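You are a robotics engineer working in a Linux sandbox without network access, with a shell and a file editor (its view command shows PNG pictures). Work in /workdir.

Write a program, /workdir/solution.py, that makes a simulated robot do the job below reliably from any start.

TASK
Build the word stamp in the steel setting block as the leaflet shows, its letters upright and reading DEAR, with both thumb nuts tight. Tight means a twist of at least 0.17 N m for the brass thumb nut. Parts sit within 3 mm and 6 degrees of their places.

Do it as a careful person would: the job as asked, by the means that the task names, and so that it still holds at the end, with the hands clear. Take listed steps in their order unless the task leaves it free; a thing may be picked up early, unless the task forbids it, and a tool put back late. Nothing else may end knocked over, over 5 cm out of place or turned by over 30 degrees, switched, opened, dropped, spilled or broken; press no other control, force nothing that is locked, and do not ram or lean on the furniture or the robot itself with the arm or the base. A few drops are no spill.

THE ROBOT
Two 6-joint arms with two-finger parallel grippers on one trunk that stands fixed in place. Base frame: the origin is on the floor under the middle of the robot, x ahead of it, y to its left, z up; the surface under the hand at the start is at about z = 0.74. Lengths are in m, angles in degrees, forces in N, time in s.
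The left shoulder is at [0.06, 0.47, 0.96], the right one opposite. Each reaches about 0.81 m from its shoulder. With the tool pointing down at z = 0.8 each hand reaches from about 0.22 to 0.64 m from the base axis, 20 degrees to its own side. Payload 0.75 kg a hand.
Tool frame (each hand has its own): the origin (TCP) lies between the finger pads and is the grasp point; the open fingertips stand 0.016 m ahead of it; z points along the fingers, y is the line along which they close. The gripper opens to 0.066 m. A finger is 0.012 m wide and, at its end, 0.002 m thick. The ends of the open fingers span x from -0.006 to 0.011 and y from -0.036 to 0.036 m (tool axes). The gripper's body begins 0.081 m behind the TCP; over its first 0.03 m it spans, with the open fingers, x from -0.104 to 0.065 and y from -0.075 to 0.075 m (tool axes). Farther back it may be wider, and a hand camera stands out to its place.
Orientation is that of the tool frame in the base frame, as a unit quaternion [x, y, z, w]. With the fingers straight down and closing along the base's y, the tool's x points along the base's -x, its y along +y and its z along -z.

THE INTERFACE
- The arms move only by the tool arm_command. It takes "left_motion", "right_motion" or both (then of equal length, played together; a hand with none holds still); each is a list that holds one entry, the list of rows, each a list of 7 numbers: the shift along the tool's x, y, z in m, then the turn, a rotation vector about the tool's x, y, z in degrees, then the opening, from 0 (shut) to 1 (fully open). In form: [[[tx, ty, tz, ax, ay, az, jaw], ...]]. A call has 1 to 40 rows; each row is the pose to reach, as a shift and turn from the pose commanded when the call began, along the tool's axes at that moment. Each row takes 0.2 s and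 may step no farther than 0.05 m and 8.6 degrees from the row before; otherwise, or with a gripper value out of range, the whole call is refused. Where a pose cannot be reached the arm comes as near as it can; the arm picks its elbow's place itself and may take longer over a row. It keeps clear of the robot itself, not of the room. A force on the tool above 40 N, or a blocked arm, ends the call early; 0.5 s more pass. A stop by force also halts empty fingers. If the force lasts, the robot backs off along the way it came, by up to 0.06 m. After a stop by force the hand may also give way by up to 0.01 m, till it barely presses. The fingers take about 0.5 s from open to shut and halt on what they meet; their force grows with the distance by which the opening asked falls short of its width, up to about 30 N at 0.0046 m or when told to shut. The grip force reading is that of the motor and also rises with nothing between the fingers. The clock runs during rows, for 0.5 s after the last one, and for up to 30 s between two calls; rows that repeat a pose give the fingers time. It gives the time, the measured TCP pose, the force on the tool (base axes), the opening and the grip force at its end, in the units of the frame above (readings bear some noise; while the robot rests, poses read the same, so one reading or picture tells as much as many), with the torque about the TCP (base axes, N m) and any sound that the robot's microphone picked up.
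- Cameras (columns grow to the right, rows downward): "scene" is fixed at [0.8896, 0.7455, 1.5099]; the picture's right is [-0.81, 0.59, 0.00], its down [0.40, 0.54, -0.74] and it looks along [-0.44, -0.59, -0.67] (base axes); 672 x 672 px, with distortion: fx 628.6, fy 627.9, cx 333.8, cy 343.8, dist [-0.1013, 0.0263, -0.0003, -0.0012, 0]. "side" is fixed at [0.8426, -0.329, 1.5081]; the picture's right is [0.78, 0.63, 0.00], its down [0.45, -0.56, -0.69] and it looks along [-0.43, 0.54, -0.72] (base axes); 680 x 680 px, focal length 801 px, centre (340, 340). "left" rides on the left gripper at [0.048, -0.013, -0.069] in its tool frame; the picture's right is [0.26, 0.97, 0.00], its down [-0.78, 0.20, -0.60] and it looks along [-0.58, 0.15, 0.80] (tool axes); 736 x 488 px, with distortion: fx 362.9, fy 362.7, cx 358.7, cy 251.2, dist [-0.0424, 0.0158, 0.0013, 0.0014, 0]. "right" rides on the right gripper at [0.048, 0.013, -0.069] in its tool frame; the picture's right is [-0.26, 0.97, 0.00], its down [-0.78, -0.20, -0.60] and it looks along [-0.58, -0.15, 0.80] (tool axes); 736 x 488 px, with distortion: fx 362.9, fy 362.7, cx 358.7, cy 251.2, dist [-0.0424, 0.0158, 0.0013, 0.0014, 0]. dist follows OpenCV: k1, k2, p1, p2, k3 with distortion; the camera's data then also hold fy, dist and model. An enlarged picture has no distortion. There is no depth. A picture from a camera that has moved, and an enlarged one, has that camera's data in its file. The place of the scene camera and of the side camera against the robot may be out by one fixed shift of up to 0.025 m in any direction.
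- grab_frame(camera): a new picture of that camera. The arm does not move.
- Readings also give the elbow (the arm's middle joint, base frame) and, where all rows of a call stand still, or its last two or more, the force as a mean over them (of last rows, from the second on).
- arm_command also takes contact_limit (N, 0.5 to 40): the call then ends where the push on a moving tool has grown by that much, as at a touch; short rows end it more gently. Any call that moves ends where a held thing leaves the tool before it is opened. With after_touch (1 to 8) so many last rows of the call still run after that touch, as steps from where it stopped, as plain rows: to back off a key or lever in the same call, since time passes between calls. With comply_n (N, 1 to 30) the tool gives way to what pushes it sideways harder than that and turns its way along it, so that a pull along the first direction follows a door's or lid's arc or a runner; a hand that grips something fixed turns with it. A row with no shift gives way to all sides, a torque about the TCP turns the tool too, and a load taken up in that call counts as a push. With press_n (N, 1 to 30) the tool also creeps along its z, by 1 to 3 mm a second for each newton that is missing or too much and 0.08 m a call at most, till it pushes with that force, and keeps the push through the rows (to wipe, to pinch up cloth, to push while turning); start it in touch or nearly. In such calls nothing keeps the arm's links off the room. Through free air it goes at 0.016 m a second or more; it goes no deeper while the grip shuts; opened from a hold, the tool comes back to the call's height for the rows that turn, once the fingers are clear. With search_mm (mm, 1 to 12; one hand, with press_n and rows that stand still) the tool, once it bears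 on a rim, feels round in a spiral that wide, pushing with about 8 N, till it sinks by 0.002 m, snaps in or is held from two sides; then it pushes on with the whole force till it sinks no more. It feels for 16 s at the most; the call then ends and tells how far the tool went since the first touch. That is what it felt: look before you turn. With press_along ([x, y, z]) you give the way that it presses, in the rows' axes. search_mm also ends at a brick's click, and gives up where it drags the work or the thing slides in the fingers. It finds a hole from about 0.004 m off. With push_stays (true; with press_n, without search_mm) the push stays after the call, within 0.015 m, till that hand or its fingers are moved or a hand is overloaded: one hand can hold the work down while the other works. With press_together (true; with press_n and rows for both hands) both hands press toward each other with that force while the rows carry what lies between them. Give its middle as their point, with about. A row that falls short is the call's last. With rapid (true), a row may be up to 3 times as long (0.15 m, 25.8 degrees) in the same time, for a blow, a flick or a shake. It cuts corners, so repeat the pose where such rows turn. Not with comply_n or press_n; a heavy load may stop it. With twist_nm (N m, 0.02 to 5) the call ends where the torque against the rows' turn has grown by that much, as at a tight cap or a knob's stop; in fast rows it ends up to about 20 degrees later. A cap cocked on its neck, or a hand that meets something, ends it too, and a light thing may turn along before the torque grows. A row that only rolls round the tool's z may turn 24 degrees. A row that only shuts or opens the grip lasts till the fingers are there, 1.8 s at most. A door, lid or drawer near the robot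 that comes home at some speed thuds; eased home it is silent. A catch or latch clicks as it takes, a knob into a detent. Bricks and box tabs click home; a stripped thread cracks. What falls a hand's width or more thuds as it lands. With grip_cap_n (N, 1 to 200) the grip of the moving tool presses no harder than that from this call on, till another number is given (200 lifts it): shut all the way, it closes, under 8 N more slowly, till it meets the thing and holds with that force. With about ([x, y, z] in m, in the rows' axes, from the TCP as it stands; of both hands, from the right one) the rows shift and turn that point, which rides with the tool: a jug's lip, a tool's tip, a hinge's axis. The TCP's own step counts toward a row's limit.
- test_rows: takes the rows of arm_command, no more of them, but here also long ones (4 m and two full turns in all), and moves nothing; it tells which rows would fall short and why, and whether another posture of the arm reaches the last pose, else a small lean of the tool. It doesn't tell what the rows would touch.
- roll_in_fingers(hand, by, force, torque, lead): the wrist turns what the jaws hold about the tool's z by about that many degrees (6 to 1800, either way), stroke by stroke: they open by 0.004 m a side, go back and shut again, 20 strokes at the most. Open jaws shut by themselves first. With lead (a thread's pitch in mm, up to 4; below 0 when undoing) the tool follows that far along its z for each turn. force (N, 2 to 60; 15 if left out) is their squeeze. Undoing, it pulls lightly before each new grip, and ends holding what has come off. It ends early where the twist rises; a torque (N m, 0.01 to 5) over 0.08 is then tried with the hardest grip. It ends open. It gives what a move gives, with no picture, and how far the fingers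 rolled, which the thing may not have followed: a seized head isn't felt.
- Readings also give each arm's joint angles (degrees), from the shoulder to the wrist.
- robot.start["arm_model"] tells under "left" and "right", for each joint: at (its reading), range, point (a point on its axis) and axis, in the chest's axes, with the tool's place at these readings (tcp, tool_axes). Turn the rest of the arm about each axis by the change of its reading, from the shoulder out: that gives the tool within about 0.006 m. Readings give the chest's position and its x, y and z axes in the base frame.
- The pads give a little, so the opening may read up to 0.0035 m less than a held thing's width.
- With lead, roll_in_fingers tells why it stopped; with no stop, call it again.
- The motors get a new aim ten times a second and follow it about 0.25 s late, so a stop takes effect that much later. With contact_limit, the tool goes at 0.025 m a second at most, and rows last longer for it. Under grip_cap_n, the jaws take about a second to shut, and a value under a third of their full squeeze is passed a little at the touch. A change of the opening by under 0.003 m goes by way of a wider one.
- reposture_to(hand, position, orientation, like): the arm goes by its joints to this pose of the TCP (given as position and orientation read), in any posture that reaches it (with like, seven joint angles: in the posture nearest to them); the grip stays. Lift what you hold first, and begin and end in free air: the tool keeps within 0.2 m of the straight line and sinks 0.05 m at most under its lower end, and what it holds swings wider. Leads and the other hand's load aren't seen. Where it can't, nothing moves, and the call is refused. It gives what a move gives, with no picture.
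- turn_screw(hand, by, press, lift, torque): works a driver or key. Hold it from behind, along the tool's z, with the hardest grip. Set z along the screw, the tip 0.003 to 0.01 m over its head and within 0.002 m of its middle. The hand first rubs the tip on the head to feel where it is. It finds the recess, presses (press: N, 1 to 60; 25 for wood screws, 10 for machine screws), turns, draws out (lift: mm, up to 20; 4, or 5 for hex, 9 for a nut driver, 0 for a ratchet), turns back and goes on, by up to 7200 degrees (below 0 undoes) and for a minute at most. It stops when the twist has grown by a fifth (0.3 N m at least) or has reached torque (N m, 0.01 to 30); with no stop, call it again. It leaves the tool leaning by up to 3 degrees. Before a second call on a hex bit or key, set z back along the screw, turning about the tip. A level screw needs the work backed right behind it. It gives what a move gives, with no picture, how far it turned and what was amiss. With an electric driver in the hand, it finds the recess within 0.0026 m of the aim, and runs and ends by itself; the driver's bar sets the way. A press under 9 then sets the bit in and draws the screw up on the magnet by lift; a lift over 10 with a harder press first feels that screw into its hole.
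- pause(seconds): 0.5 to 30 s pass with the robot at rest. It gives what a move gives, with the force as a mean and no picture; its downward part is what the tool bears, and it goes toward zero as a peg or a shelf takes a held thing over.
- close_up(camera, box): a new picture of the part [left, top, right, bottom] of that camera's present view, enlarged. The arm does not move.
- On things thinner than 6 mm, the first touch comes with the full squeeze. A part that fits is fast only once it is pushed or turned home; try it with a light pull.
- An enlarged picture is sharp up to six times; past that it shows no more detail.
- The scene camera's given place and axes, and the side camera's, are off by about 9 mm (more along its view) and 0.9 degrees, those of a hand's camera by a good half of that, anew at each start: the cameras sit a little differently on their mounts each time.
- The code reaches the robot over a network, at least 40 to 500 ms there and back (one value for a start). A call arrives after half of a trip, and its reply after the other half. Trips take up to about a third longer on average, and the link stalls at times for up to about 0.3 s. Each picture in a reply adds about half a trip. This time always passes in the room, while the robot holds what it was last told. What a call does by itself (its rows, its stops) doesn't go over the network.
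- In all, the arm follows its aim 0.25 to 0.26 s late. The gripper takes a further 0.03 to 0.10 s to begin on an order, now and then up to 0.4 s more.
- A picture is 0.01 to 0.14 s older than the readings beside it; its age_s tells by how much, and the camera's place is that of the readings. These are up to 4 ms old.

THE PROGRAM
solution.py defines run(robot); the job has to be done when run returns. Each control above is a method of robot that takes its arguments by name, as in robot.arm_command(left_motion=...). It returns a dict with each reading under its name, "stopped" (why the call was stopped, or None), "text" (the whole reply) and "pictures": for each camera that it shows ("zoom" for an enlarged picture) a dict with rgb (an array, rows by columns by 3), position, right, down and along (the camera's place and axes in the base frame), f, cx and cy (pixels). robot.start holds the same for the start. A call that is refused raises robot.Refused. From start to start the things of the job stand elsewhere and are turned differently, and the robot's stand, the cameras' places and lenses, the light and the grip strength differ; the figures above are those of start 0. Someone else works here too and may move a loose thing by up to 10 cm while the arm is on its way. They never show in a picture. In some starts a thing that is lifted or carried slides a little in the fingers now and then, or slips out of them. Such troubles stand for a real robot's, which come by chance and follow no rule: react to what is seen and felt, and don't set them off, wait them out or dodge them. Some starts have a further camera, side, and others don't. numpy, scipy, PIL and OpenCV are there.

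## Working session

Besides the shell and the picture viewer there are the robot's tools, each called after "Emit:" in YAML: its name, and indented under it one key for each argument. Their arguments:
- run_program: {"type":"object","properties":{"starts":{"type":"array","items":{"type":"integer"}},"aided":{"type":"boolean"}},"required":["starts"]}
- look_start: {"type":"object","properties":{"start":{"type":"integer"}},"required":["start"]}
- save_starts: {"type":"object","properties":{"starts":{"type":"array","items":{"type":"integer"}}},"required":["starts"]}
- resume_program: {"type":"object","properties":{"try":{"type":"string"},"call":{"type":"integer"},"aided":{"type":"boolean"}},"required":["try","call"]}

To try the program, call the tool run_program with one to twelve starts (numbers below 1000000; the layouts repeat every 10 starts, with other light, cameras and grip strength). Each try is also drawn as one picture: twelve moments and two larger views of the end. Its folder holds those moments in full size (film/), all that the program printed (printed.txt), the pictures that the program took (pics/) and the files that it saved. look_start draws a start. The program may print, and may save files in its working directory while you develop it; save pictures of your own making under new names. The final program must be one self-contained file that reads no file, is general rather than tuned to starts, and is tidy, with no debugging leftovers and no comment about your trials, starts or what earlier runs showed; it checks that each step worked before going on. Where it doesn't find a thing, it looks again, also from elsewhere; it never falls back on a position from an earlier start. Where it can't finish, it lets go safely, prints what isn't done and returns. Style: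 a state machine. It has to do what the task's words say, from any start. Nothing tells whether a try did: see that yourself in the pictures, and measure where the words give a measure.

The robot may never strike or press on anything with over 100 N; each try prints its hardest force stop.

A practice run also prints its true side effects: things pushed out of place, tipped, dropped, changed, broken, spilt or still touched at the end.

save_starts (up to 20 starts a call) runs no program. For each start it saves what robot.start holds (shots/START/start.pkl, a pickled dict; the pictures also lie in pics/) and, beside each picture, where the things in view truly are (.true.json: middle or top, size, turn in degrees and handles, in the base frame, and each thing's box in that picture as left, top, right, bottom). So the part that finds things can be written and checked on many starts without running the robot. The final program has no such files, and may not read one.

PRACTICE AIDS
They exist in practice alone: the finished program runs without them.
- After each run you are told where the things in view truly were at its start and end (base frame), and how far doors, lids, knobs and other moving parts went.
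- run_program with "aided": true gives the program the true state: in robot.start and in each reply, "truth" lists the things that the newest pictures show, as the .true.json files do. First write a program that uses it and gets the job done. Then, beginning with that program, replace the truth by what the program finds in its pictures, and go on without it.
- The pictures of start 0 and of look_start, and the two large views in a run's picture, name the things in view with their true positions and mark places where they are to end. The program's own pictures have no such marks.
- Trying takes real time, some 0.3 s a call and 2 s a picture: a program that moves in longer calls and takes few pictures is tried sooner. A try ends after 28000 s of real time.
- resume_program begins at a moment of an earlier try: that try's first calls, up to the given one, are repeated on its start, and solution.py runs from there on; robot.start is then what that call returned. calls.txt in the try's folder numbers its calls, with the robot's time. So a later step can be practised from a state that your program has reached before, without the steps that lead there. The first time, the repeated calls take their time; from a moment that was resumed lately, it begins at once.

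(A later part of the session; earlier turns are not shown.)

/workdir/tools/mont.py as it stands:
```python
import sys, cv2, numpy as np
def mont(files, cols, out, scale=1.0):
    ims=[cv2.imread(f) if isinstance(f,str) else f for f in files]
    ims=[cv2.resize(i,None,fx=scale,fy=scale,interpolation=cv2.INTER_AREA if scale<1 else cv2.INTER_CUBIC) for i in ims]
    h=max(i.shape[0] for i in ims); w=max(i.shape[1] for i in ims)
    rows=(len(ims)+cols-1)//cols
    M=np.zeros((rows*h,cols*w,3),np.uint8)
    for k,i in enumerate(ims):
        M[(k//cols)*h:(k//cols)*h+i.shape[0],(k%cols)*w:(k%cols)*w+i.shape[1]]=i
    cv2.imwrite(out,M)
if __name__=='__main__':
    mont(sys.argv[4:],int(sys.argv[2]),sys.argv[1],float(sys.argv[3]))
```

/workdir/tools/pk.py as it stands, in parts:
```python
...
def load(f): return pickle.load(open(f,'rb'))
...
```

```bash
cd /workdir; grep -v '^   #' runs/029_start30/log.txt | grep -v 'look v' | sed -e 's/aim-q \[[^]]*\]//' -e 's/  */ /g' | cut -c1-170
```

```text
h 0.003228737687789529 sag [ 0.04 -1.11 -0.42 0.06 -0.16 0.2 ]
start q5 36.7 lag 0.30 Tz 0.002 off [ 0.25 -1.47 1.53] F [-5.2 4.4 9.2] w 23.2 g 33 []
SEE start [True, True, True] nut on handle [54.39 -0.58 14.22 -0.13 -0.83] in hand [-0.96 0.15 21.22] block [483.52 107.27 78.23]
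first q5 -149.5 lag -0.51 Tz -0.032 off [-2.77 0.45 0.27] F [ 4. -1.5 0.8] w 23.3 g 33 []
open q5 -149.9 lag -0.13 Tz -0.041 off [-1.6 0.15 -0.1 ] F [ 3.4 -2.6 0. ] w 33.5 g 0 []
back q5 149.9 lag 0.07 Tz 0.072 off [ 1.2 -0.66 -1.54] F [-0.4 -0.2 -1.5] w 33.5 g 0 []
SEE stroke 0 [True, True, True] nut on handle [53.8 0.12 15.59 1.19 -1.21] in hand [ 1.61 -1.52 18.87] block [483.45 107.37 78.27]
wiggle q5 149.9 lag 0.05 Tz -0.022 off [ 0.87 0.41 -0.41] F [ 5.8 -1.6 -1.3] w 33.5 g 0 []
shut q5 150.0 lag 0.01 Tz 0.018 off [ 1.03 0.81 -0.31] F [ 3.5 -3. -0.1] w 24.0 g 9 []
turn q5 50.5 lag -0.49 Tz -0.018 off [ 1.15 -0.3 0.62] F [-3.3 2.6 -0.7] w 23.5 g 9 []
turn q5 -49.7 lag -0.29 Tz -0.062 off [ 0.29 -0.93 0.92] F [ 1.1 -0.6 0.6] w 23.5 g 9 []
turn q5 -149.4 lag -0.63 Tz -0.043 off [-1.01 0.48 0.94] F [ 1.6 -0.4 0.6] w 23.5 g 9 []
open q5 -149.9 lag -0.14 Tz -0.008 off [-0.45 0.94 0.84] F [-2.8 1.9 0.2] w 33.1 g 0 []
back q5 149.7 lag 0.29 Tz 0.050 off [1. 0.17 0.94] F [ 1.2 0.4 -1.1] w 33.1 g 0 []
SEE stroke 1 [True, True, True] nut on handle [53.91 -0.36 14.92 1.41 -1.14] in hand [ 1.19 -1.05 23.44] block [483.46 107.36 78.26]
wiggle q5 149.9 lag 0.15 Tz 0.009 off [ 0.68 -0.42 0.7 ] F [ 3.1 -2.5 -2. ] w 33.1 g 0 []
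shut q5 149.8 lag 0.15 Tz 0.016 off [0.93 0.55 0.59] F [ 3. -2.3 -0.3] w 23.9 g 8 []
turn q5 50.2 lag -0.23 Tz 0.022 off [ 1.08 -0.42 1.59] F [-1.3 0.5 0.5] w 23.9 g 9 []
turn q5 -49.6 lag -0.42 Tz -0.048 off [-0.23 -0.56 1.88] F [-2.5 1.6 -0.6] w 23.9 g 8 []
turn q5 -149.6 lag -0.39 Tz -0.054 off [-0.93 0.28 1.79] F [ 2.7 -0.6 0.6] w 23.9 g 9 []
open q5 -149.9 lag -0.09 Tz -0.008 off [-0.82 0.36 1.59] F [ 0.2 -1.2 -1.2] w 32.9 g 0 []
back q5 149.7 lag 0.26 Tz 0.011 off [0.1 0.22 2.4 ] F [ 0.1 -0.3 -1. ] w 32.9 g 0 []
 surprise handle 25
SEE stroke 2 [True, False, True] nut on handle [54.1 -0.61 13.36 1.56 -1.07] in hand [ 0.16 -0.97 24.97] block [483.49 107.32 78.25]
wiggle q5 149.8 lag 0.24 Tz 0.018 off [0.4 0.79 3.06] F [ 2.5 -1.9 0.1] w 32.9 g 0 []
shut q5 149.8 lag 0.18 Tz 0.009 off [0.74 1.04 2.86] F [ 1.5 -1.6 0.7] w 24.1 g 8 []
turn q5 50.6 lag -0.56 Tz -0.062 off [ 1.21 -0.01 3.26] F [-0.7 0.6 -0.7] w 24.0 g 8 []
turn q5 -49.6 lag -0.40 Tz -0.073 off [ 0. -1.27 3.06] F [ 1.6 0.1 -0.3] w 24.0 g 8 []
turn q5 -149.6 lag -0.38 Tz -0.011 off [-1.04 0.4 2.97] F [0.7 0.1 0.3] w 24.0 g 8 []
open q5 -150.0 lag 0.00 Tz -0.021 off [0.29 1.25 1.47] F [ 1.8 -0.4 -0.1] w 32.6 g 0 []
back q5 149.9 lag 0.05 Tz -0.010 off [0.23 0.94 2.37] F [ 1. -0.2 -0.6] w 32.6 g 0 []
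SEE stroke 3 [True, True, True] nut on handle [53.93 -0.14 13.29 1.65 -0.85] in hand [ 0.42 0.41 24.35] block [483.5 107.32 78.24]
wiggle q5 150.0 lag 0.00 Tz 0.018 off [ 1.2 -0.29 2.14] F [ 1.6 -1.7 1.2] w 32.6 g 0 []
shut q5 150.0 lag -0.02 Tz -0.031 off [1.81 0.84 2.12] F [ 2. -1.2 1.7] w 23.8 g 8 []
turn q5 50.5 lag -0.52 Tz -0.009 off [ 1.43 -0.98 2.61] F [-2.3 1.4 -0.1] w 23.8 g 8 []
turn q5 -49.7 lag -0.30 Tz -0.028 off [ 0.16 -0.64 2.02] F [-3.3 3.1 0.1] w 23.8 g 8 []
turn q5 -149.7 lag -0.33 Tz -0.007 off [-0.46 0.85 2.22] F [-3.1 1.6 0.4] w 23.8 g 8 []
open q5 -150.1 lag 0.13 Tz 0.008 off [0.72 1.32 1.12] F [ 0.2 0.2 -0.9] w 32.8 g 0 []
back q5 149.9 lag 0.11 Tz -0.010 off [ 1.6 -0.46 0.92] F [-1.2 1.3 -0.2] w 32.8 g 0 []
SEE stroke 4 [True, True, True] nut on handle [55.17 -0.36 11.66 1.71 -0.26] in hand [ 2.17 -1.76 23.04] block [483.53 107.25 78.23]
wiggle q5 149.6 lag 0.40 Tz 0.052 off [0.73 0.57 2.45] F [-1.3 0.8 0.2] w 32.8 g 0 []
shut q5 150.0 lag 0.01 Tz 0.007 off [0.69 0.89 2.35] F [ 4.1 -2.4 4. ] w 23.8 g 8 []
turn q5 50.5 lag -0.53 Tz -0.090 off [ 0.96 -0.36 2.65] F [-3.1 2. -1.1] w 23.8 g 8 []
turn q5 -49.4 lag -0.64 Tz -0.060 off [-0.54 -0.69 2.55] F [-0.8 1.1 0.2] w 23.8 g 8 []
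turn q5 -149.4 lag -0.56 Tz -0.032 off [-0.59 0.65 2.46] F [-1.2 -0.1 -0.4] w 23.8 g 8 []
open q5 -149.7 lag -0.26 Tz -0.012 off [-0.22 1. 1.06] F [ 3.9 -2.6 0.2] w 33.0 g 0 []
back q5 150.1 lag -0.13 Tz 0.030 off [0.96 0.04 1.88] F [-1.9 1.6 -0.3] w 33.0 g 0 []
SEE stroke 5 [True, True, True] nut on handle [53.92 -0.26 11.68 1.48 -0.86] in hand [ 1.16 -0.54 23.63] block [483.49 107.33 78.25]
wiggle q5 150.1 lag -0.13 Tz -0.013 off [-0.19 -0.15 1.04] F [ 3.5 -2.8 0.4] w 33.0 g 0 []
shut q5 150.1 lag -0.05 Tz -0.007 off [0.07 0.5 1.03] F [-0.8 0.7 -0.1] w 23.7 g 9 []
turn q5 50.1 lag -0.08 Tz -0.011 off [0.93 0.06 0.92] F [ 0.8 0.5 -0.4] w 23.7 g 8 []
turn q5 -49.5 lag -0.52 Tz -0.028 off [-0.81 -0.89 1.02] F [-5. 2.7 0.1] w 23.7 g 8 []
turn q5 -149.7 lag -0.28 Tz -0.008 off [-1.25 0.69 0.51] F [-1.9 1.5 0.2] w 23.7 g 8 []
open q5 -149.9 lag -0.05 Tz 0.028 off [ 0.48 1.71 -0.68] F [ 3.6 -2.2 0.2] w 32.8 g 0 []
back q5 150.0 lag -0.00 Tz 0.029 off [1.45 0.11 0.13] F [-0.4 0.1 0. ] w 32.8 g 0 []
SEE stroke 6 [True, True, True] nut on handle [53.85 -0.36 10.69 1.46 -0.71] in hand [ 1.91 -0.3 22.63] block [483.5 107.32 78.24]
wiggle q5 149.8 lag 0.19 Tz 0.012 off [1.26 0.58 1.33] F [-2.8 1.7 -0.2] w 32.8 g 0 []
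shut q5 149.8 lag 0.19 Tz 0.002 off [1.22 0.67 1.53] F [-2. 1.6 -0.2] w 24.1 g 8 []
turn q5 50.2 lag -0.21 Tz -0.061 off [ 1.72 -0.57 1.51] F [ 1.6 -0.2 0. ] w 24.1 g 8 []
turn q5 -49.7 lag -0.29 Tz -0.032 off [-0.4 -1.07 1.52] F [-2.7 1.8 -0.2] w 24.1 g 9 []
turn q5 -149.8 lag -0.17 Tz -0.011 off [-1.06 0.8 1.82] F [-3.2 2.3 0.4] w 24.0 g 9 []
open q5 -149.9 lag -0.11 Tz -0.011 off [-0.34 0.92 1.13] F [ 1.6 -1.2 0. ] w 32.9 g 0 []
back q5 150.1 lag -0.12 Tz -0.010 off [0.54 0.38 0.44] F [ 1. -0.8 -0.6] w 32.9 g 0 []
SEE stroke 7 [True, True, True] nut on handle [54.22 -0.24 8.44 1.26 -1.04] in hand [ 1.19 -0.38 22.3 ] block [483.49 107.32 78.26]
wiggle q5 149.9 lag 0.09 Tz 0.000 off [ 0.55 -0.03 2.98] F [-0.3 -0.2 -0.2] w 32.9 g 0 []
shut q5 150.0 lag 0.02 Tz -0.002 off [1.06 0.62 3.58] F [ 1.7 -0.8 0.3] w 23.6 g 8 []
turn q5 50.4 lag -0.43 Tz -0.028 off [ 1.05 -0.26 3.57] F [-4.3 2.8 0.1] w 23.6 g 9 []
turn q5 -49.5 lag -0.51 Tz -0.037 off [-0.15 -0.66 3.37] F [-4.1 4. -0.9] w 23.6 g 8 []
turn q5 -149.4 lag -0.61 Tz 0.001 off [-2.44 1.16 3.64] F [-1.3 0.4 0.9] w 23.6 g 9 []
open q5 -149.7 lag -0.28 Tz -0.009 off [-2.24 1.15 3.55] F [ 2.1 -0.5 -0.7] w 33.5 g 0 []
back q5 149.0 lag 1.04 Tz 0.132 off [-14.34 -17.57 6.32] F [ 0.7 -6.8 3.9] w 32.7 g 0 []
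 sight handle NO 0.19/0.49 paint moved [ 0.13 -0.05 -0.06 -0.01 -0.02 0.16]
 sight first nut NO 0.19/0.42 paint moved [0.28 0.05 0.99 0.07 0.02 0.01]
SEE stroke 8 [True, False, False] nut on handle [52.99 0.31 8.67 0.15 -1.34] in hand [-13.42 -17.68 26.32] block [483.51 107.3 78.24]
wiggle q5 149.7 lag 0.34 Tz 0.000 off [16.33 21.36 1.72] F [-0.3 1.3 1.9] w 33.2 g 0 []
shut q5 150.1 lag -0.10 Tz 0.020 off [15.39 19.93 1.45] F [-0.7 1.1 1.9] w 0.0 g 26 []
turn q5 50.3 lag -0.30 Tz 0.030 off [ 17.47 -17.75 -1.27] F [-3.5 3.7 0.8] w 0.0 g 26 []
turn q5 -49.9 lag -0.13 Tz 0.001 off [-19.88 -13.78 -1.54] F [-4.7 2.9 -0.3] w 0.0 g 25 []
turn q5 -149.8 lag -0.17 Tz -0.011 off [-10.14 22.02 -2.72] F [ 1.3 -0.3 1. ] w 0.0 g 26 []
shut q5 -149.8 lag -0.18 Tz -0.011 off [-10.04 22.01 -2.82] F [ 1.9 -0.6 0.8] w 0.0 g 26 []
fine q5 -151.7 lag -0.35 Tz -0.009 off [-9.13 22.4 -2.63] F [-4.6 2.8 0.7] w 0.0 g 25 []
fine q5 -153.8 lag -0.22 Tz -0.020 off [-8.8 22.51 -2.64] F [ 2.5 -1.8 0.7] w 0.0 g 26 []
fine q5 -155.9 lag -0.07 Tz -0.009 off [-7.74 22.47 -2.69] F [-1.2 2.1 0.2] w 0.0 g 26 []
fine q5 -157.9 lag -0.12 Tz 0.000 off [-6.87 22.7 -2.69] F [-0.9 1.1 0.4] w 0.0 g 26 []
fine q5 -159.8 lag -0.17 Tz -0.009 off [-6.09 22.92 -2.69] F [-0.3 0.2 0.4] w 0.0 g 26 []
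fine q5 -161.7 lag -0.30 Tz 0.040 off [-5.22 23.08 -2.83] F [-1. 1.4 0.3] w 0.0 g 26 []
fine q5 -163.8 lag -0.23 Tz 0.010 off [-4.38 23.25 -2.93] F [-2.3 1.3 0.6] w 0.0 g 26 []
fine q5 -165.8 lag -0.17 Tz 0.000 off [-3.29 23.19 -2.93] F [-2.2 1.1 0. ] w 0.0 g 26 []
fine q5 -167.6 lag -0.39 Tz 0.010 off [-2.23 23.37 -2.72] F [-4.3 3.1 -0.4] w 0.0 g 26 []
fine q5 -169.7 lag -0.35 Tz -0.030 off [-2.42 23.01 -3.11] F [-1.2 1.2 -0.5] w 0.0 g 26 []
fine q5 -171.6 lag -0.35 Tz 0.020 off [-1.61 23.08 -3.11] F [-1. 0.9 0.3] w 0.0 g 26 []
fine q5 -173.9 lag -0.13 Tz -0.010 off [-0.63 23.07 -3.21] F [-1.3 1. -0.3] w 0.0 g 25 []
fine q5 -175.2 lag -0.81 Tz 0.010 off [ 0.31 22.87 -3.38] F [-0.9 0.3 -0.3] w 0.0 g 25 []
fine q5 -175.2 lag -2.82 Tz 0.039 off [ 0.83 21.69 -3.78] F [-1. 1.1 -1. ] w 0.0 g 26 []
fine q5 -175.1 lag -4.90 Tz -0.032 off [ 0.97 21.62 -3.78] F [0.4 1.5 0.2] w 0.0 g 26 []
fine q5 -175.3 lag -6.73 Tz -0.031 off [ 1.16 21.48 -4.01] F [0.1 1.3 0.7] w 0.0 g 26 []
fine q5 -175.1 lag -8.88 Tz -0.014 off [ 1.29 21.43 -4.12] F [0.4 2.5 0.8] w 0.0 g 26 []
fine q5 -175.2 lag -10.76 Tz -0.035 off [ 1.45 21.28 -4.32] F [1.4 1.9 0.7] w 0.0 g 26 []
fine q5 -175.1 lag -12.87 Tz -0.001 off [ 1.63 21.18 -4.64] F [4.7 0.6 3.2] w 0.0 g 26 []
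fine q5 -175.2 lag -14.81 Tz -0.009 off [ 1.8 21.13 -4.7 ] F [6. 0.2 3.5] w 0.0 g 26 []
fine q5 -175.2 lag -16.81 Tz -0.027 off [ 2.05 21.01 -5.08] F [ 7.1 -0.7 5.7] w 0.0 g 26 []
fine q5 -175.0 lag -19.04 Tz -0.065 off [ 2.24 20.87 -5.22] F [ 8.9 -1.2 6. ] w 0.0 g 26 []
fine q5 -175.0 lag -21.04 Tz -0.054 off [ 3.07 20.41 -4.95] F [ 9.4 -1.5 5.5] w 0.0 g 26 []
fine q5 -175.1 lag -22.89 Tz -0.050 off [ 3.81 19.91 -5.1 ] F [6.9 2.5 3.6] w 0.0 g 25 []
fine q5 -175.1 lag -24.93 Tz -0.033 off [ 4.42 19.62 -5.05] F [ 9.5 -0.1 7. ] w 0.0 g 25 []
fine q5 -175.0 lag -26.99 Tz -0.015 off [ 5.18 19.27 -4.7 ] F [9.6 1.2 7.1] w 0.0 g 26 []
fine q5 -175.0 lag -28.98 Tz -0.084 off [ 6.37 18.62 -4.6 ] F [7. 2.9 6.4] w 0.0 g 26 []
fine q5 -174.9 lag -31.14 Tz -0.056 off [ 6.88 18.19 -4.71] F [6.1 3.3 4.8] w 0.0 g 26 []
fine q5 -175.0 lag -33.02 Tz -0.110 off [ 7.74 17.75 -4.14] F [9.3 2.1 7.8] w 0.0 g 26 []
fine q5 -174.8 lag -35.18 Tz -0.102 off [ 8.3 17.41 -4.02] F [11.2 0.7 7.9] w 0.0 g 25 []
 sight handle NO 0.39/0.44 paint moved [-0.28 -0.56 -0.45 0.08 -0.29 0.06]
 sight first nut NO 0.41/0.54 paint moved [ 0.55 0.88 3.09 -0.72 0.68 0.08]
SEE end [True, False, False] nut on handle [52.99 0.31 8.67 0.15 -1.34] in hand [ 8.88 22.69 16.75] block [483.5 107.32 78.25]
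!! TROUBLE arm_command was refused: row 1 steps farther than a row can; nothing moved
```

```bash
cd /workdir && grep -n -A22 'SEE stroke 7' runs/029_start30/log.txt | sed -e 's/  */ /g' | cut -c1-200; ls runs/029_start30/pics | grep png | tail -14 | tr '\n' ' '; python tools/mont.py /tmp/m.png 2 1 $(ls runs/029_start30/pics/*.png | tail -13 | sed -n '3p;9p;10p;11p')
```

```text
150:SEE stroke 7 [True, True, True] nut on handle [54.22 -0.24 8.44 1.26 -1.04] in hand [ 1.19 -0.38 22.3 ] block [483.49 107.32 78.26]
151- #406 t770 l arm_ xyz [488.7 157.4 812.7] F [-1.62 1.68 0.08] w 32.9 g 0 
152- #407 t771 l arm_ xyz [488.7 157.9 811.7] F [ 0.99 -0.67 0.13] w 32.9 g 0 
153-wiggle q5 149.9 lag 0.09 Tz 0.000 off [ 0.55 -0.03 2.98] aim-q [-0.03 -0.97 -0.39 0.18 0.13] F [-0.3 -0.2 -0.2] w 32.9 g 0 []
154- #408 t773 l arm_ xyz [489.1 158.6 812.3] F [ 0.43 -0.08 0.09] w 23.6 g 8 
155-shut q5 150.0 lag 0.02 Tz -0.002 off [1.06 0.62 3.58] aim-q [ 0.06 -0.98 -0.24 0.18 -0.12] F [ 1.7 -0.8 0.3] w 23.6 g 8 []
156- #409 t775 l arm_ xyz [489.9 157.9 812.3] F [-3.58 3.1 -0.23] w 23.6 g 9 
157-turn q5 50.4 lag -0.43 Tz -0.028 off [ 1.05 -0.26 3.57] aim-q [ 0.09 -0.64 -0.47 0.22 0.05] F [-4.3 2.8 0.1] w 23.6 g 9 []
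158- #410 t777 l arm_ xyz [489.6 157.6 812.1] F [-1.99 1.73 -0.15] w 23.6 g 8 
159-turn q5 -49.5 lag -0.51 Tz -0.037 off [-0.15 -0.66 3.37] aim-q [ 0.08 -0.7 -0.41 0.09 -0.03] F [-4.1 4. -0.9] w 23.6 g 8 []
160- #411 t780 l arm_ xyz [491.5 158.3 812.4] F [-0.55 1.19 1.35] w 23.6 g 9 
161-turn q5 -149.4 lag -0.61 Tz 0.001 off [-2.44 1.16 3.64] aim-q [ 0.24 -0.77 -0.21 0.16 0.03] F [-1.3 0.4 0.9] w 23.6 g 9 []
162- #412 t781 l arm_ xyz [491.6 158.3 812.4] F [ 2.29 -0.8 0.9 ] w 23.6 g 9 
163- #413 t783 l arm_ xyz [491.3 158.3 812.3] F [ 1.62 -0.44 0.12] w 33.5 g 0 
164-open q5 -149.7 lag -0.28 Tz -0.009 off [-2.24 1.15 3.55] aim-q [ 0.17 -1.1 -0.01 0.16 0.15] F [ 2.1 -0.5 -0.7] w 33.5 g 0 []
165- #414 t786 l arm_ xyz [488.8 158.8 811.3] F [0.36 0.45 3.39] w 33.1 g 0 
166- #415 t788 l arm_ xyz [477.3 138. 815.1] F [ 0.63 -6.66 4.21] w 32.7 g 0 
167-back q5 149.0 lag 1.04 Tz 0.132 off [-14.34 -17.57 6.32] aim-q [-2.25 -0.75 -0.11 -0.51 0.37] F [ 0.7 -6.8 3.9] w 32.7 g 0 []
168- look v416 left 
169- sight handle NO 0.19/0.49 paint moved [ 0.13 -0.05 -0.06 -0.01 -0.02 0.16]
170- sight first nut NO 0.19/0.42 paint moved [0.28 0.05 0.99 0.07 0.02 0.01]
171-SEE stroke 8 [True, False, False] nut on handle [52.99 0.31 8.67 0.15 -1.34] in hand [-13.42 -17.68 26.32] block [483.51 107.3 78.24]
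172- #417 t791 l arm_ xyz [500.4 178.1 812.2] F [ 0.69 -0.46 1.36] w 33.2 g 0 
367_left.png 368_left.png 375_left.png 387_left.png 398_left.png 410_left.png 421_left.png 433_left.png 444_left.png 456_left.png 467_left.png 507_left.png 
```

View /tmp/m.png

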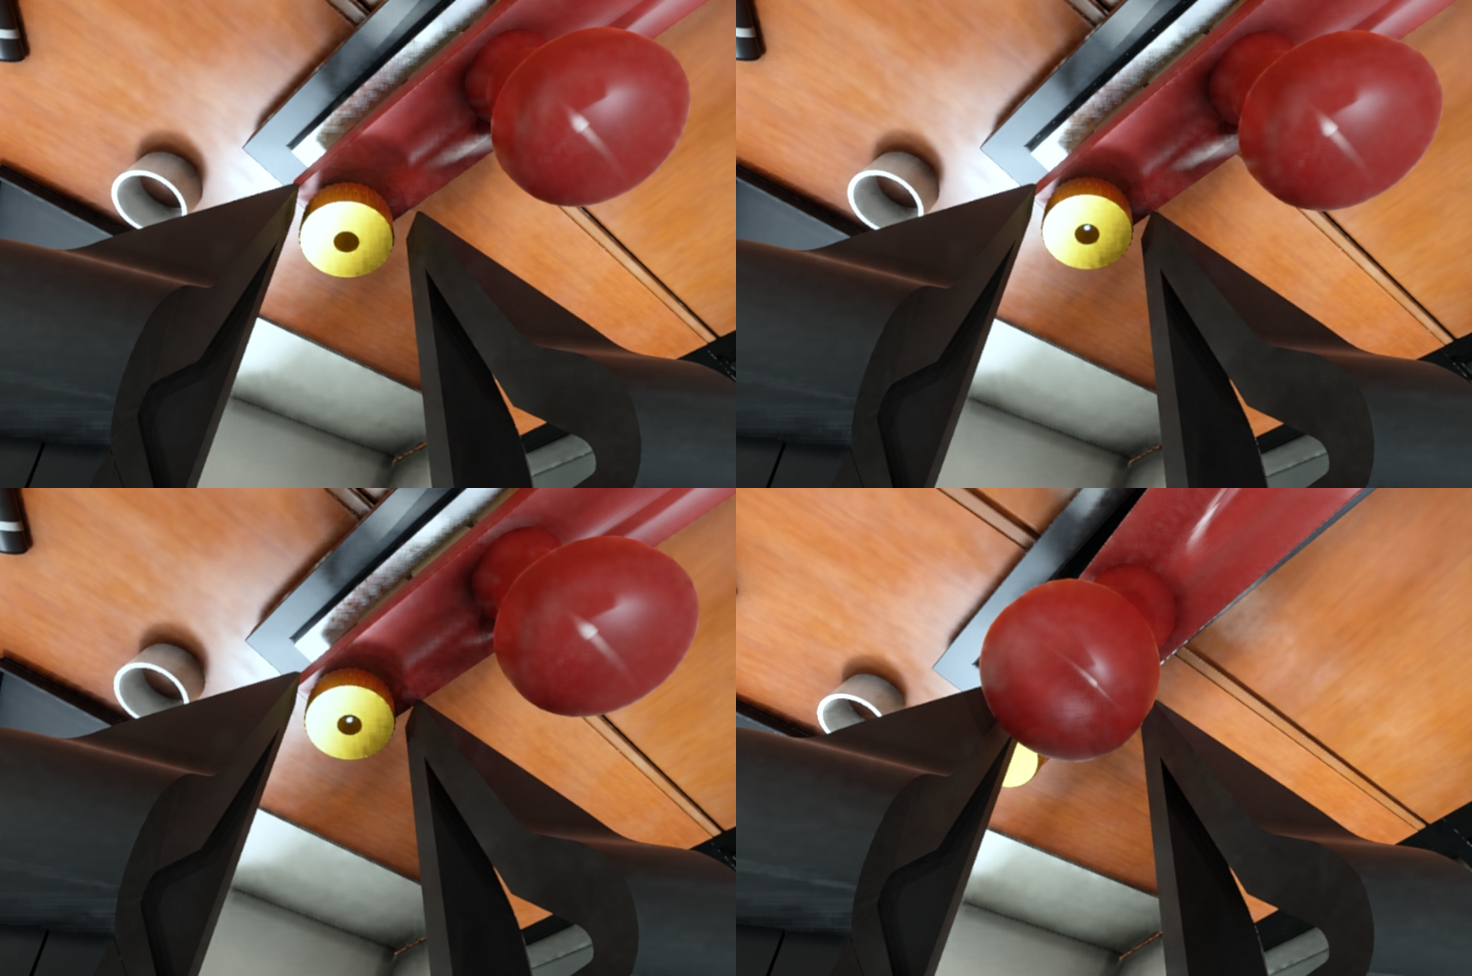

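```bash
cd /workdir
ls view | head -50; python - <<'E'
import json,glob,numpy as np
for s in range(10):
    T={}
    for st in (s,s+10):
        for f in glob.glob(f'/workdir/shots/{st}/pics/*.true.json'):
            for t in json.load(open(f))['things']: T[(t['name'],round(t['centre'][0],2),round(t['centre'][1],2))]=t
    b=[t for t in T.values() if 'setting' in t['name']][0]; a=np.radians(b['yaw']); c=np.array(b['centre'][:2]); st=[c+k*.054*np.array([np.cos(a),np.sin(a)]) for k in(-1,1)]
    tall=[(t['name'][:9],t['centre'][:2],t['foot_top_z'][1]) for t in T.values() if t['foot_top_z'][1]>.80 and abs(t['centre'][1]-.08)<.3 and 'leaf' not in t['name']]
    print(s,np.round(st,3).tolist(),tall)
E
```

```text
a.png
b.png
bare.png
c.png
d.png
m.pngTraceback (most recent call last):
  File "<stdin>", line 8, in <module>
KeyError: 'foot_top_z'
```

```bash
cd /workdir && python - <<'E'
import json,glob,numpy as np
for s in range(10):
    T={}
    for st in (s,s+10):
        for f in glob.glob(f'/workdir/shots/{st}/pics/*.true.json'):
            for t in json.load(open(f))['things']:
                if 'foot_top_z' in t: T[(t['name'],round(t['centre'][0],2),round(t['centre'][1],2))]=t
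    b=[t for t in T.values() if 'setting' in t['name']][0]; a=np.radians(b['yaw']); c=np.array(b['centre'][:2]); st=[c+k*.054*np.array([np.cos(a),np.sin(a)]) for k in(-1,1)]
    tall=[(t['name'][:9],t['centre'][:2],t['foot_top_z'][1]) for t in T.values() if t['foot_top_z'][1]>.80 and abs(t['centre'][1]-.08)<.3 and 'leaf' not in t['name']]
    print(s,np.round(st,3).tolist(),tall)
E
grep -l zoom runs/00[2-9]*/pics/*.json 2>/dev/null | head -3; ls runs/002_start16/pics runs/003_start1/pics | head -40
```

```text
0 [[0.492, 0.158], [0.47, 0.052]] [('pencil', [0.621, -0.039], 0.91), ('colored p', [0.621, -0.023], 0.91), ('colored p', [0.621, -0.031], 0.907)]
1 [[0.46, 0.161], [0.452, 0.053]] []
2 [[0.482, 0.12], [0.474, 0.012]] [('pencil', [0.621, -0.039], 0.91), ('colored p', [0.621, -0.031], 0.907)]
3 [[0.501, 0.105], [0.469, 0.001]] [('pencil', [0.621, -0.039], 0.91)]
4 [[0.495, 0.135], [0.499, 0.027]] [('tape roll', [0.621, 0.06], 0.809), ('pencil', [0.621, -0.04], 0.91)]
5 [[0.464, 0.206], [0.462, 0.098]] [('pencil', [0.621, 0.011], 0.91)]
6 [[0.451, 0.13], [0.497, 0.032]] [('pencil', [0.621, -0.039], 0.91), ('colored p', [0.621, -0.031], 0.907)]
7 [[0.468, -0.052], [0.5, 0.052]] [('pencil', [0.621, -0.04], 0.91), ('colored p', [0.621, -0.031], 0.907)]
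8 [[0.455, 0.185], [0.397, 0.095]] []
9 [[0.455, 0.224], [0.455, 0.116]] []
runs/002_start16/pics:
000_left.json
000_left.png
000_right.json
000_right.png
000_scene.json
000_scene.png
000_side.json
000_side.png
001_zoom.json
001_zoom.png
002_zoom.json
002_zoom.png
003_zoom.json
003_zoom.png
004_zoom.json
004_zoom.png
005_zoom.json
005_zoom.png
006_zoom.json
006_zoom.png
007_zoom.json
007_zoom.png
008_zoom.json
008_zoom.png
009_left.json
009_left.png

runs/003_start1/pics:
000_left.json
000_left.png
000_right.json
000_right.png
000_scene.json
000_scene.png
000_side.json
000_side.png
008_left.json
008_left.png
079_left.json
```

```bash
cd /workdir && python tools/mont.py /tmp/m.png 4 0.5 runs/002_start16/pics/00[1-8]_zoom.png
```

```text
(no output)
```

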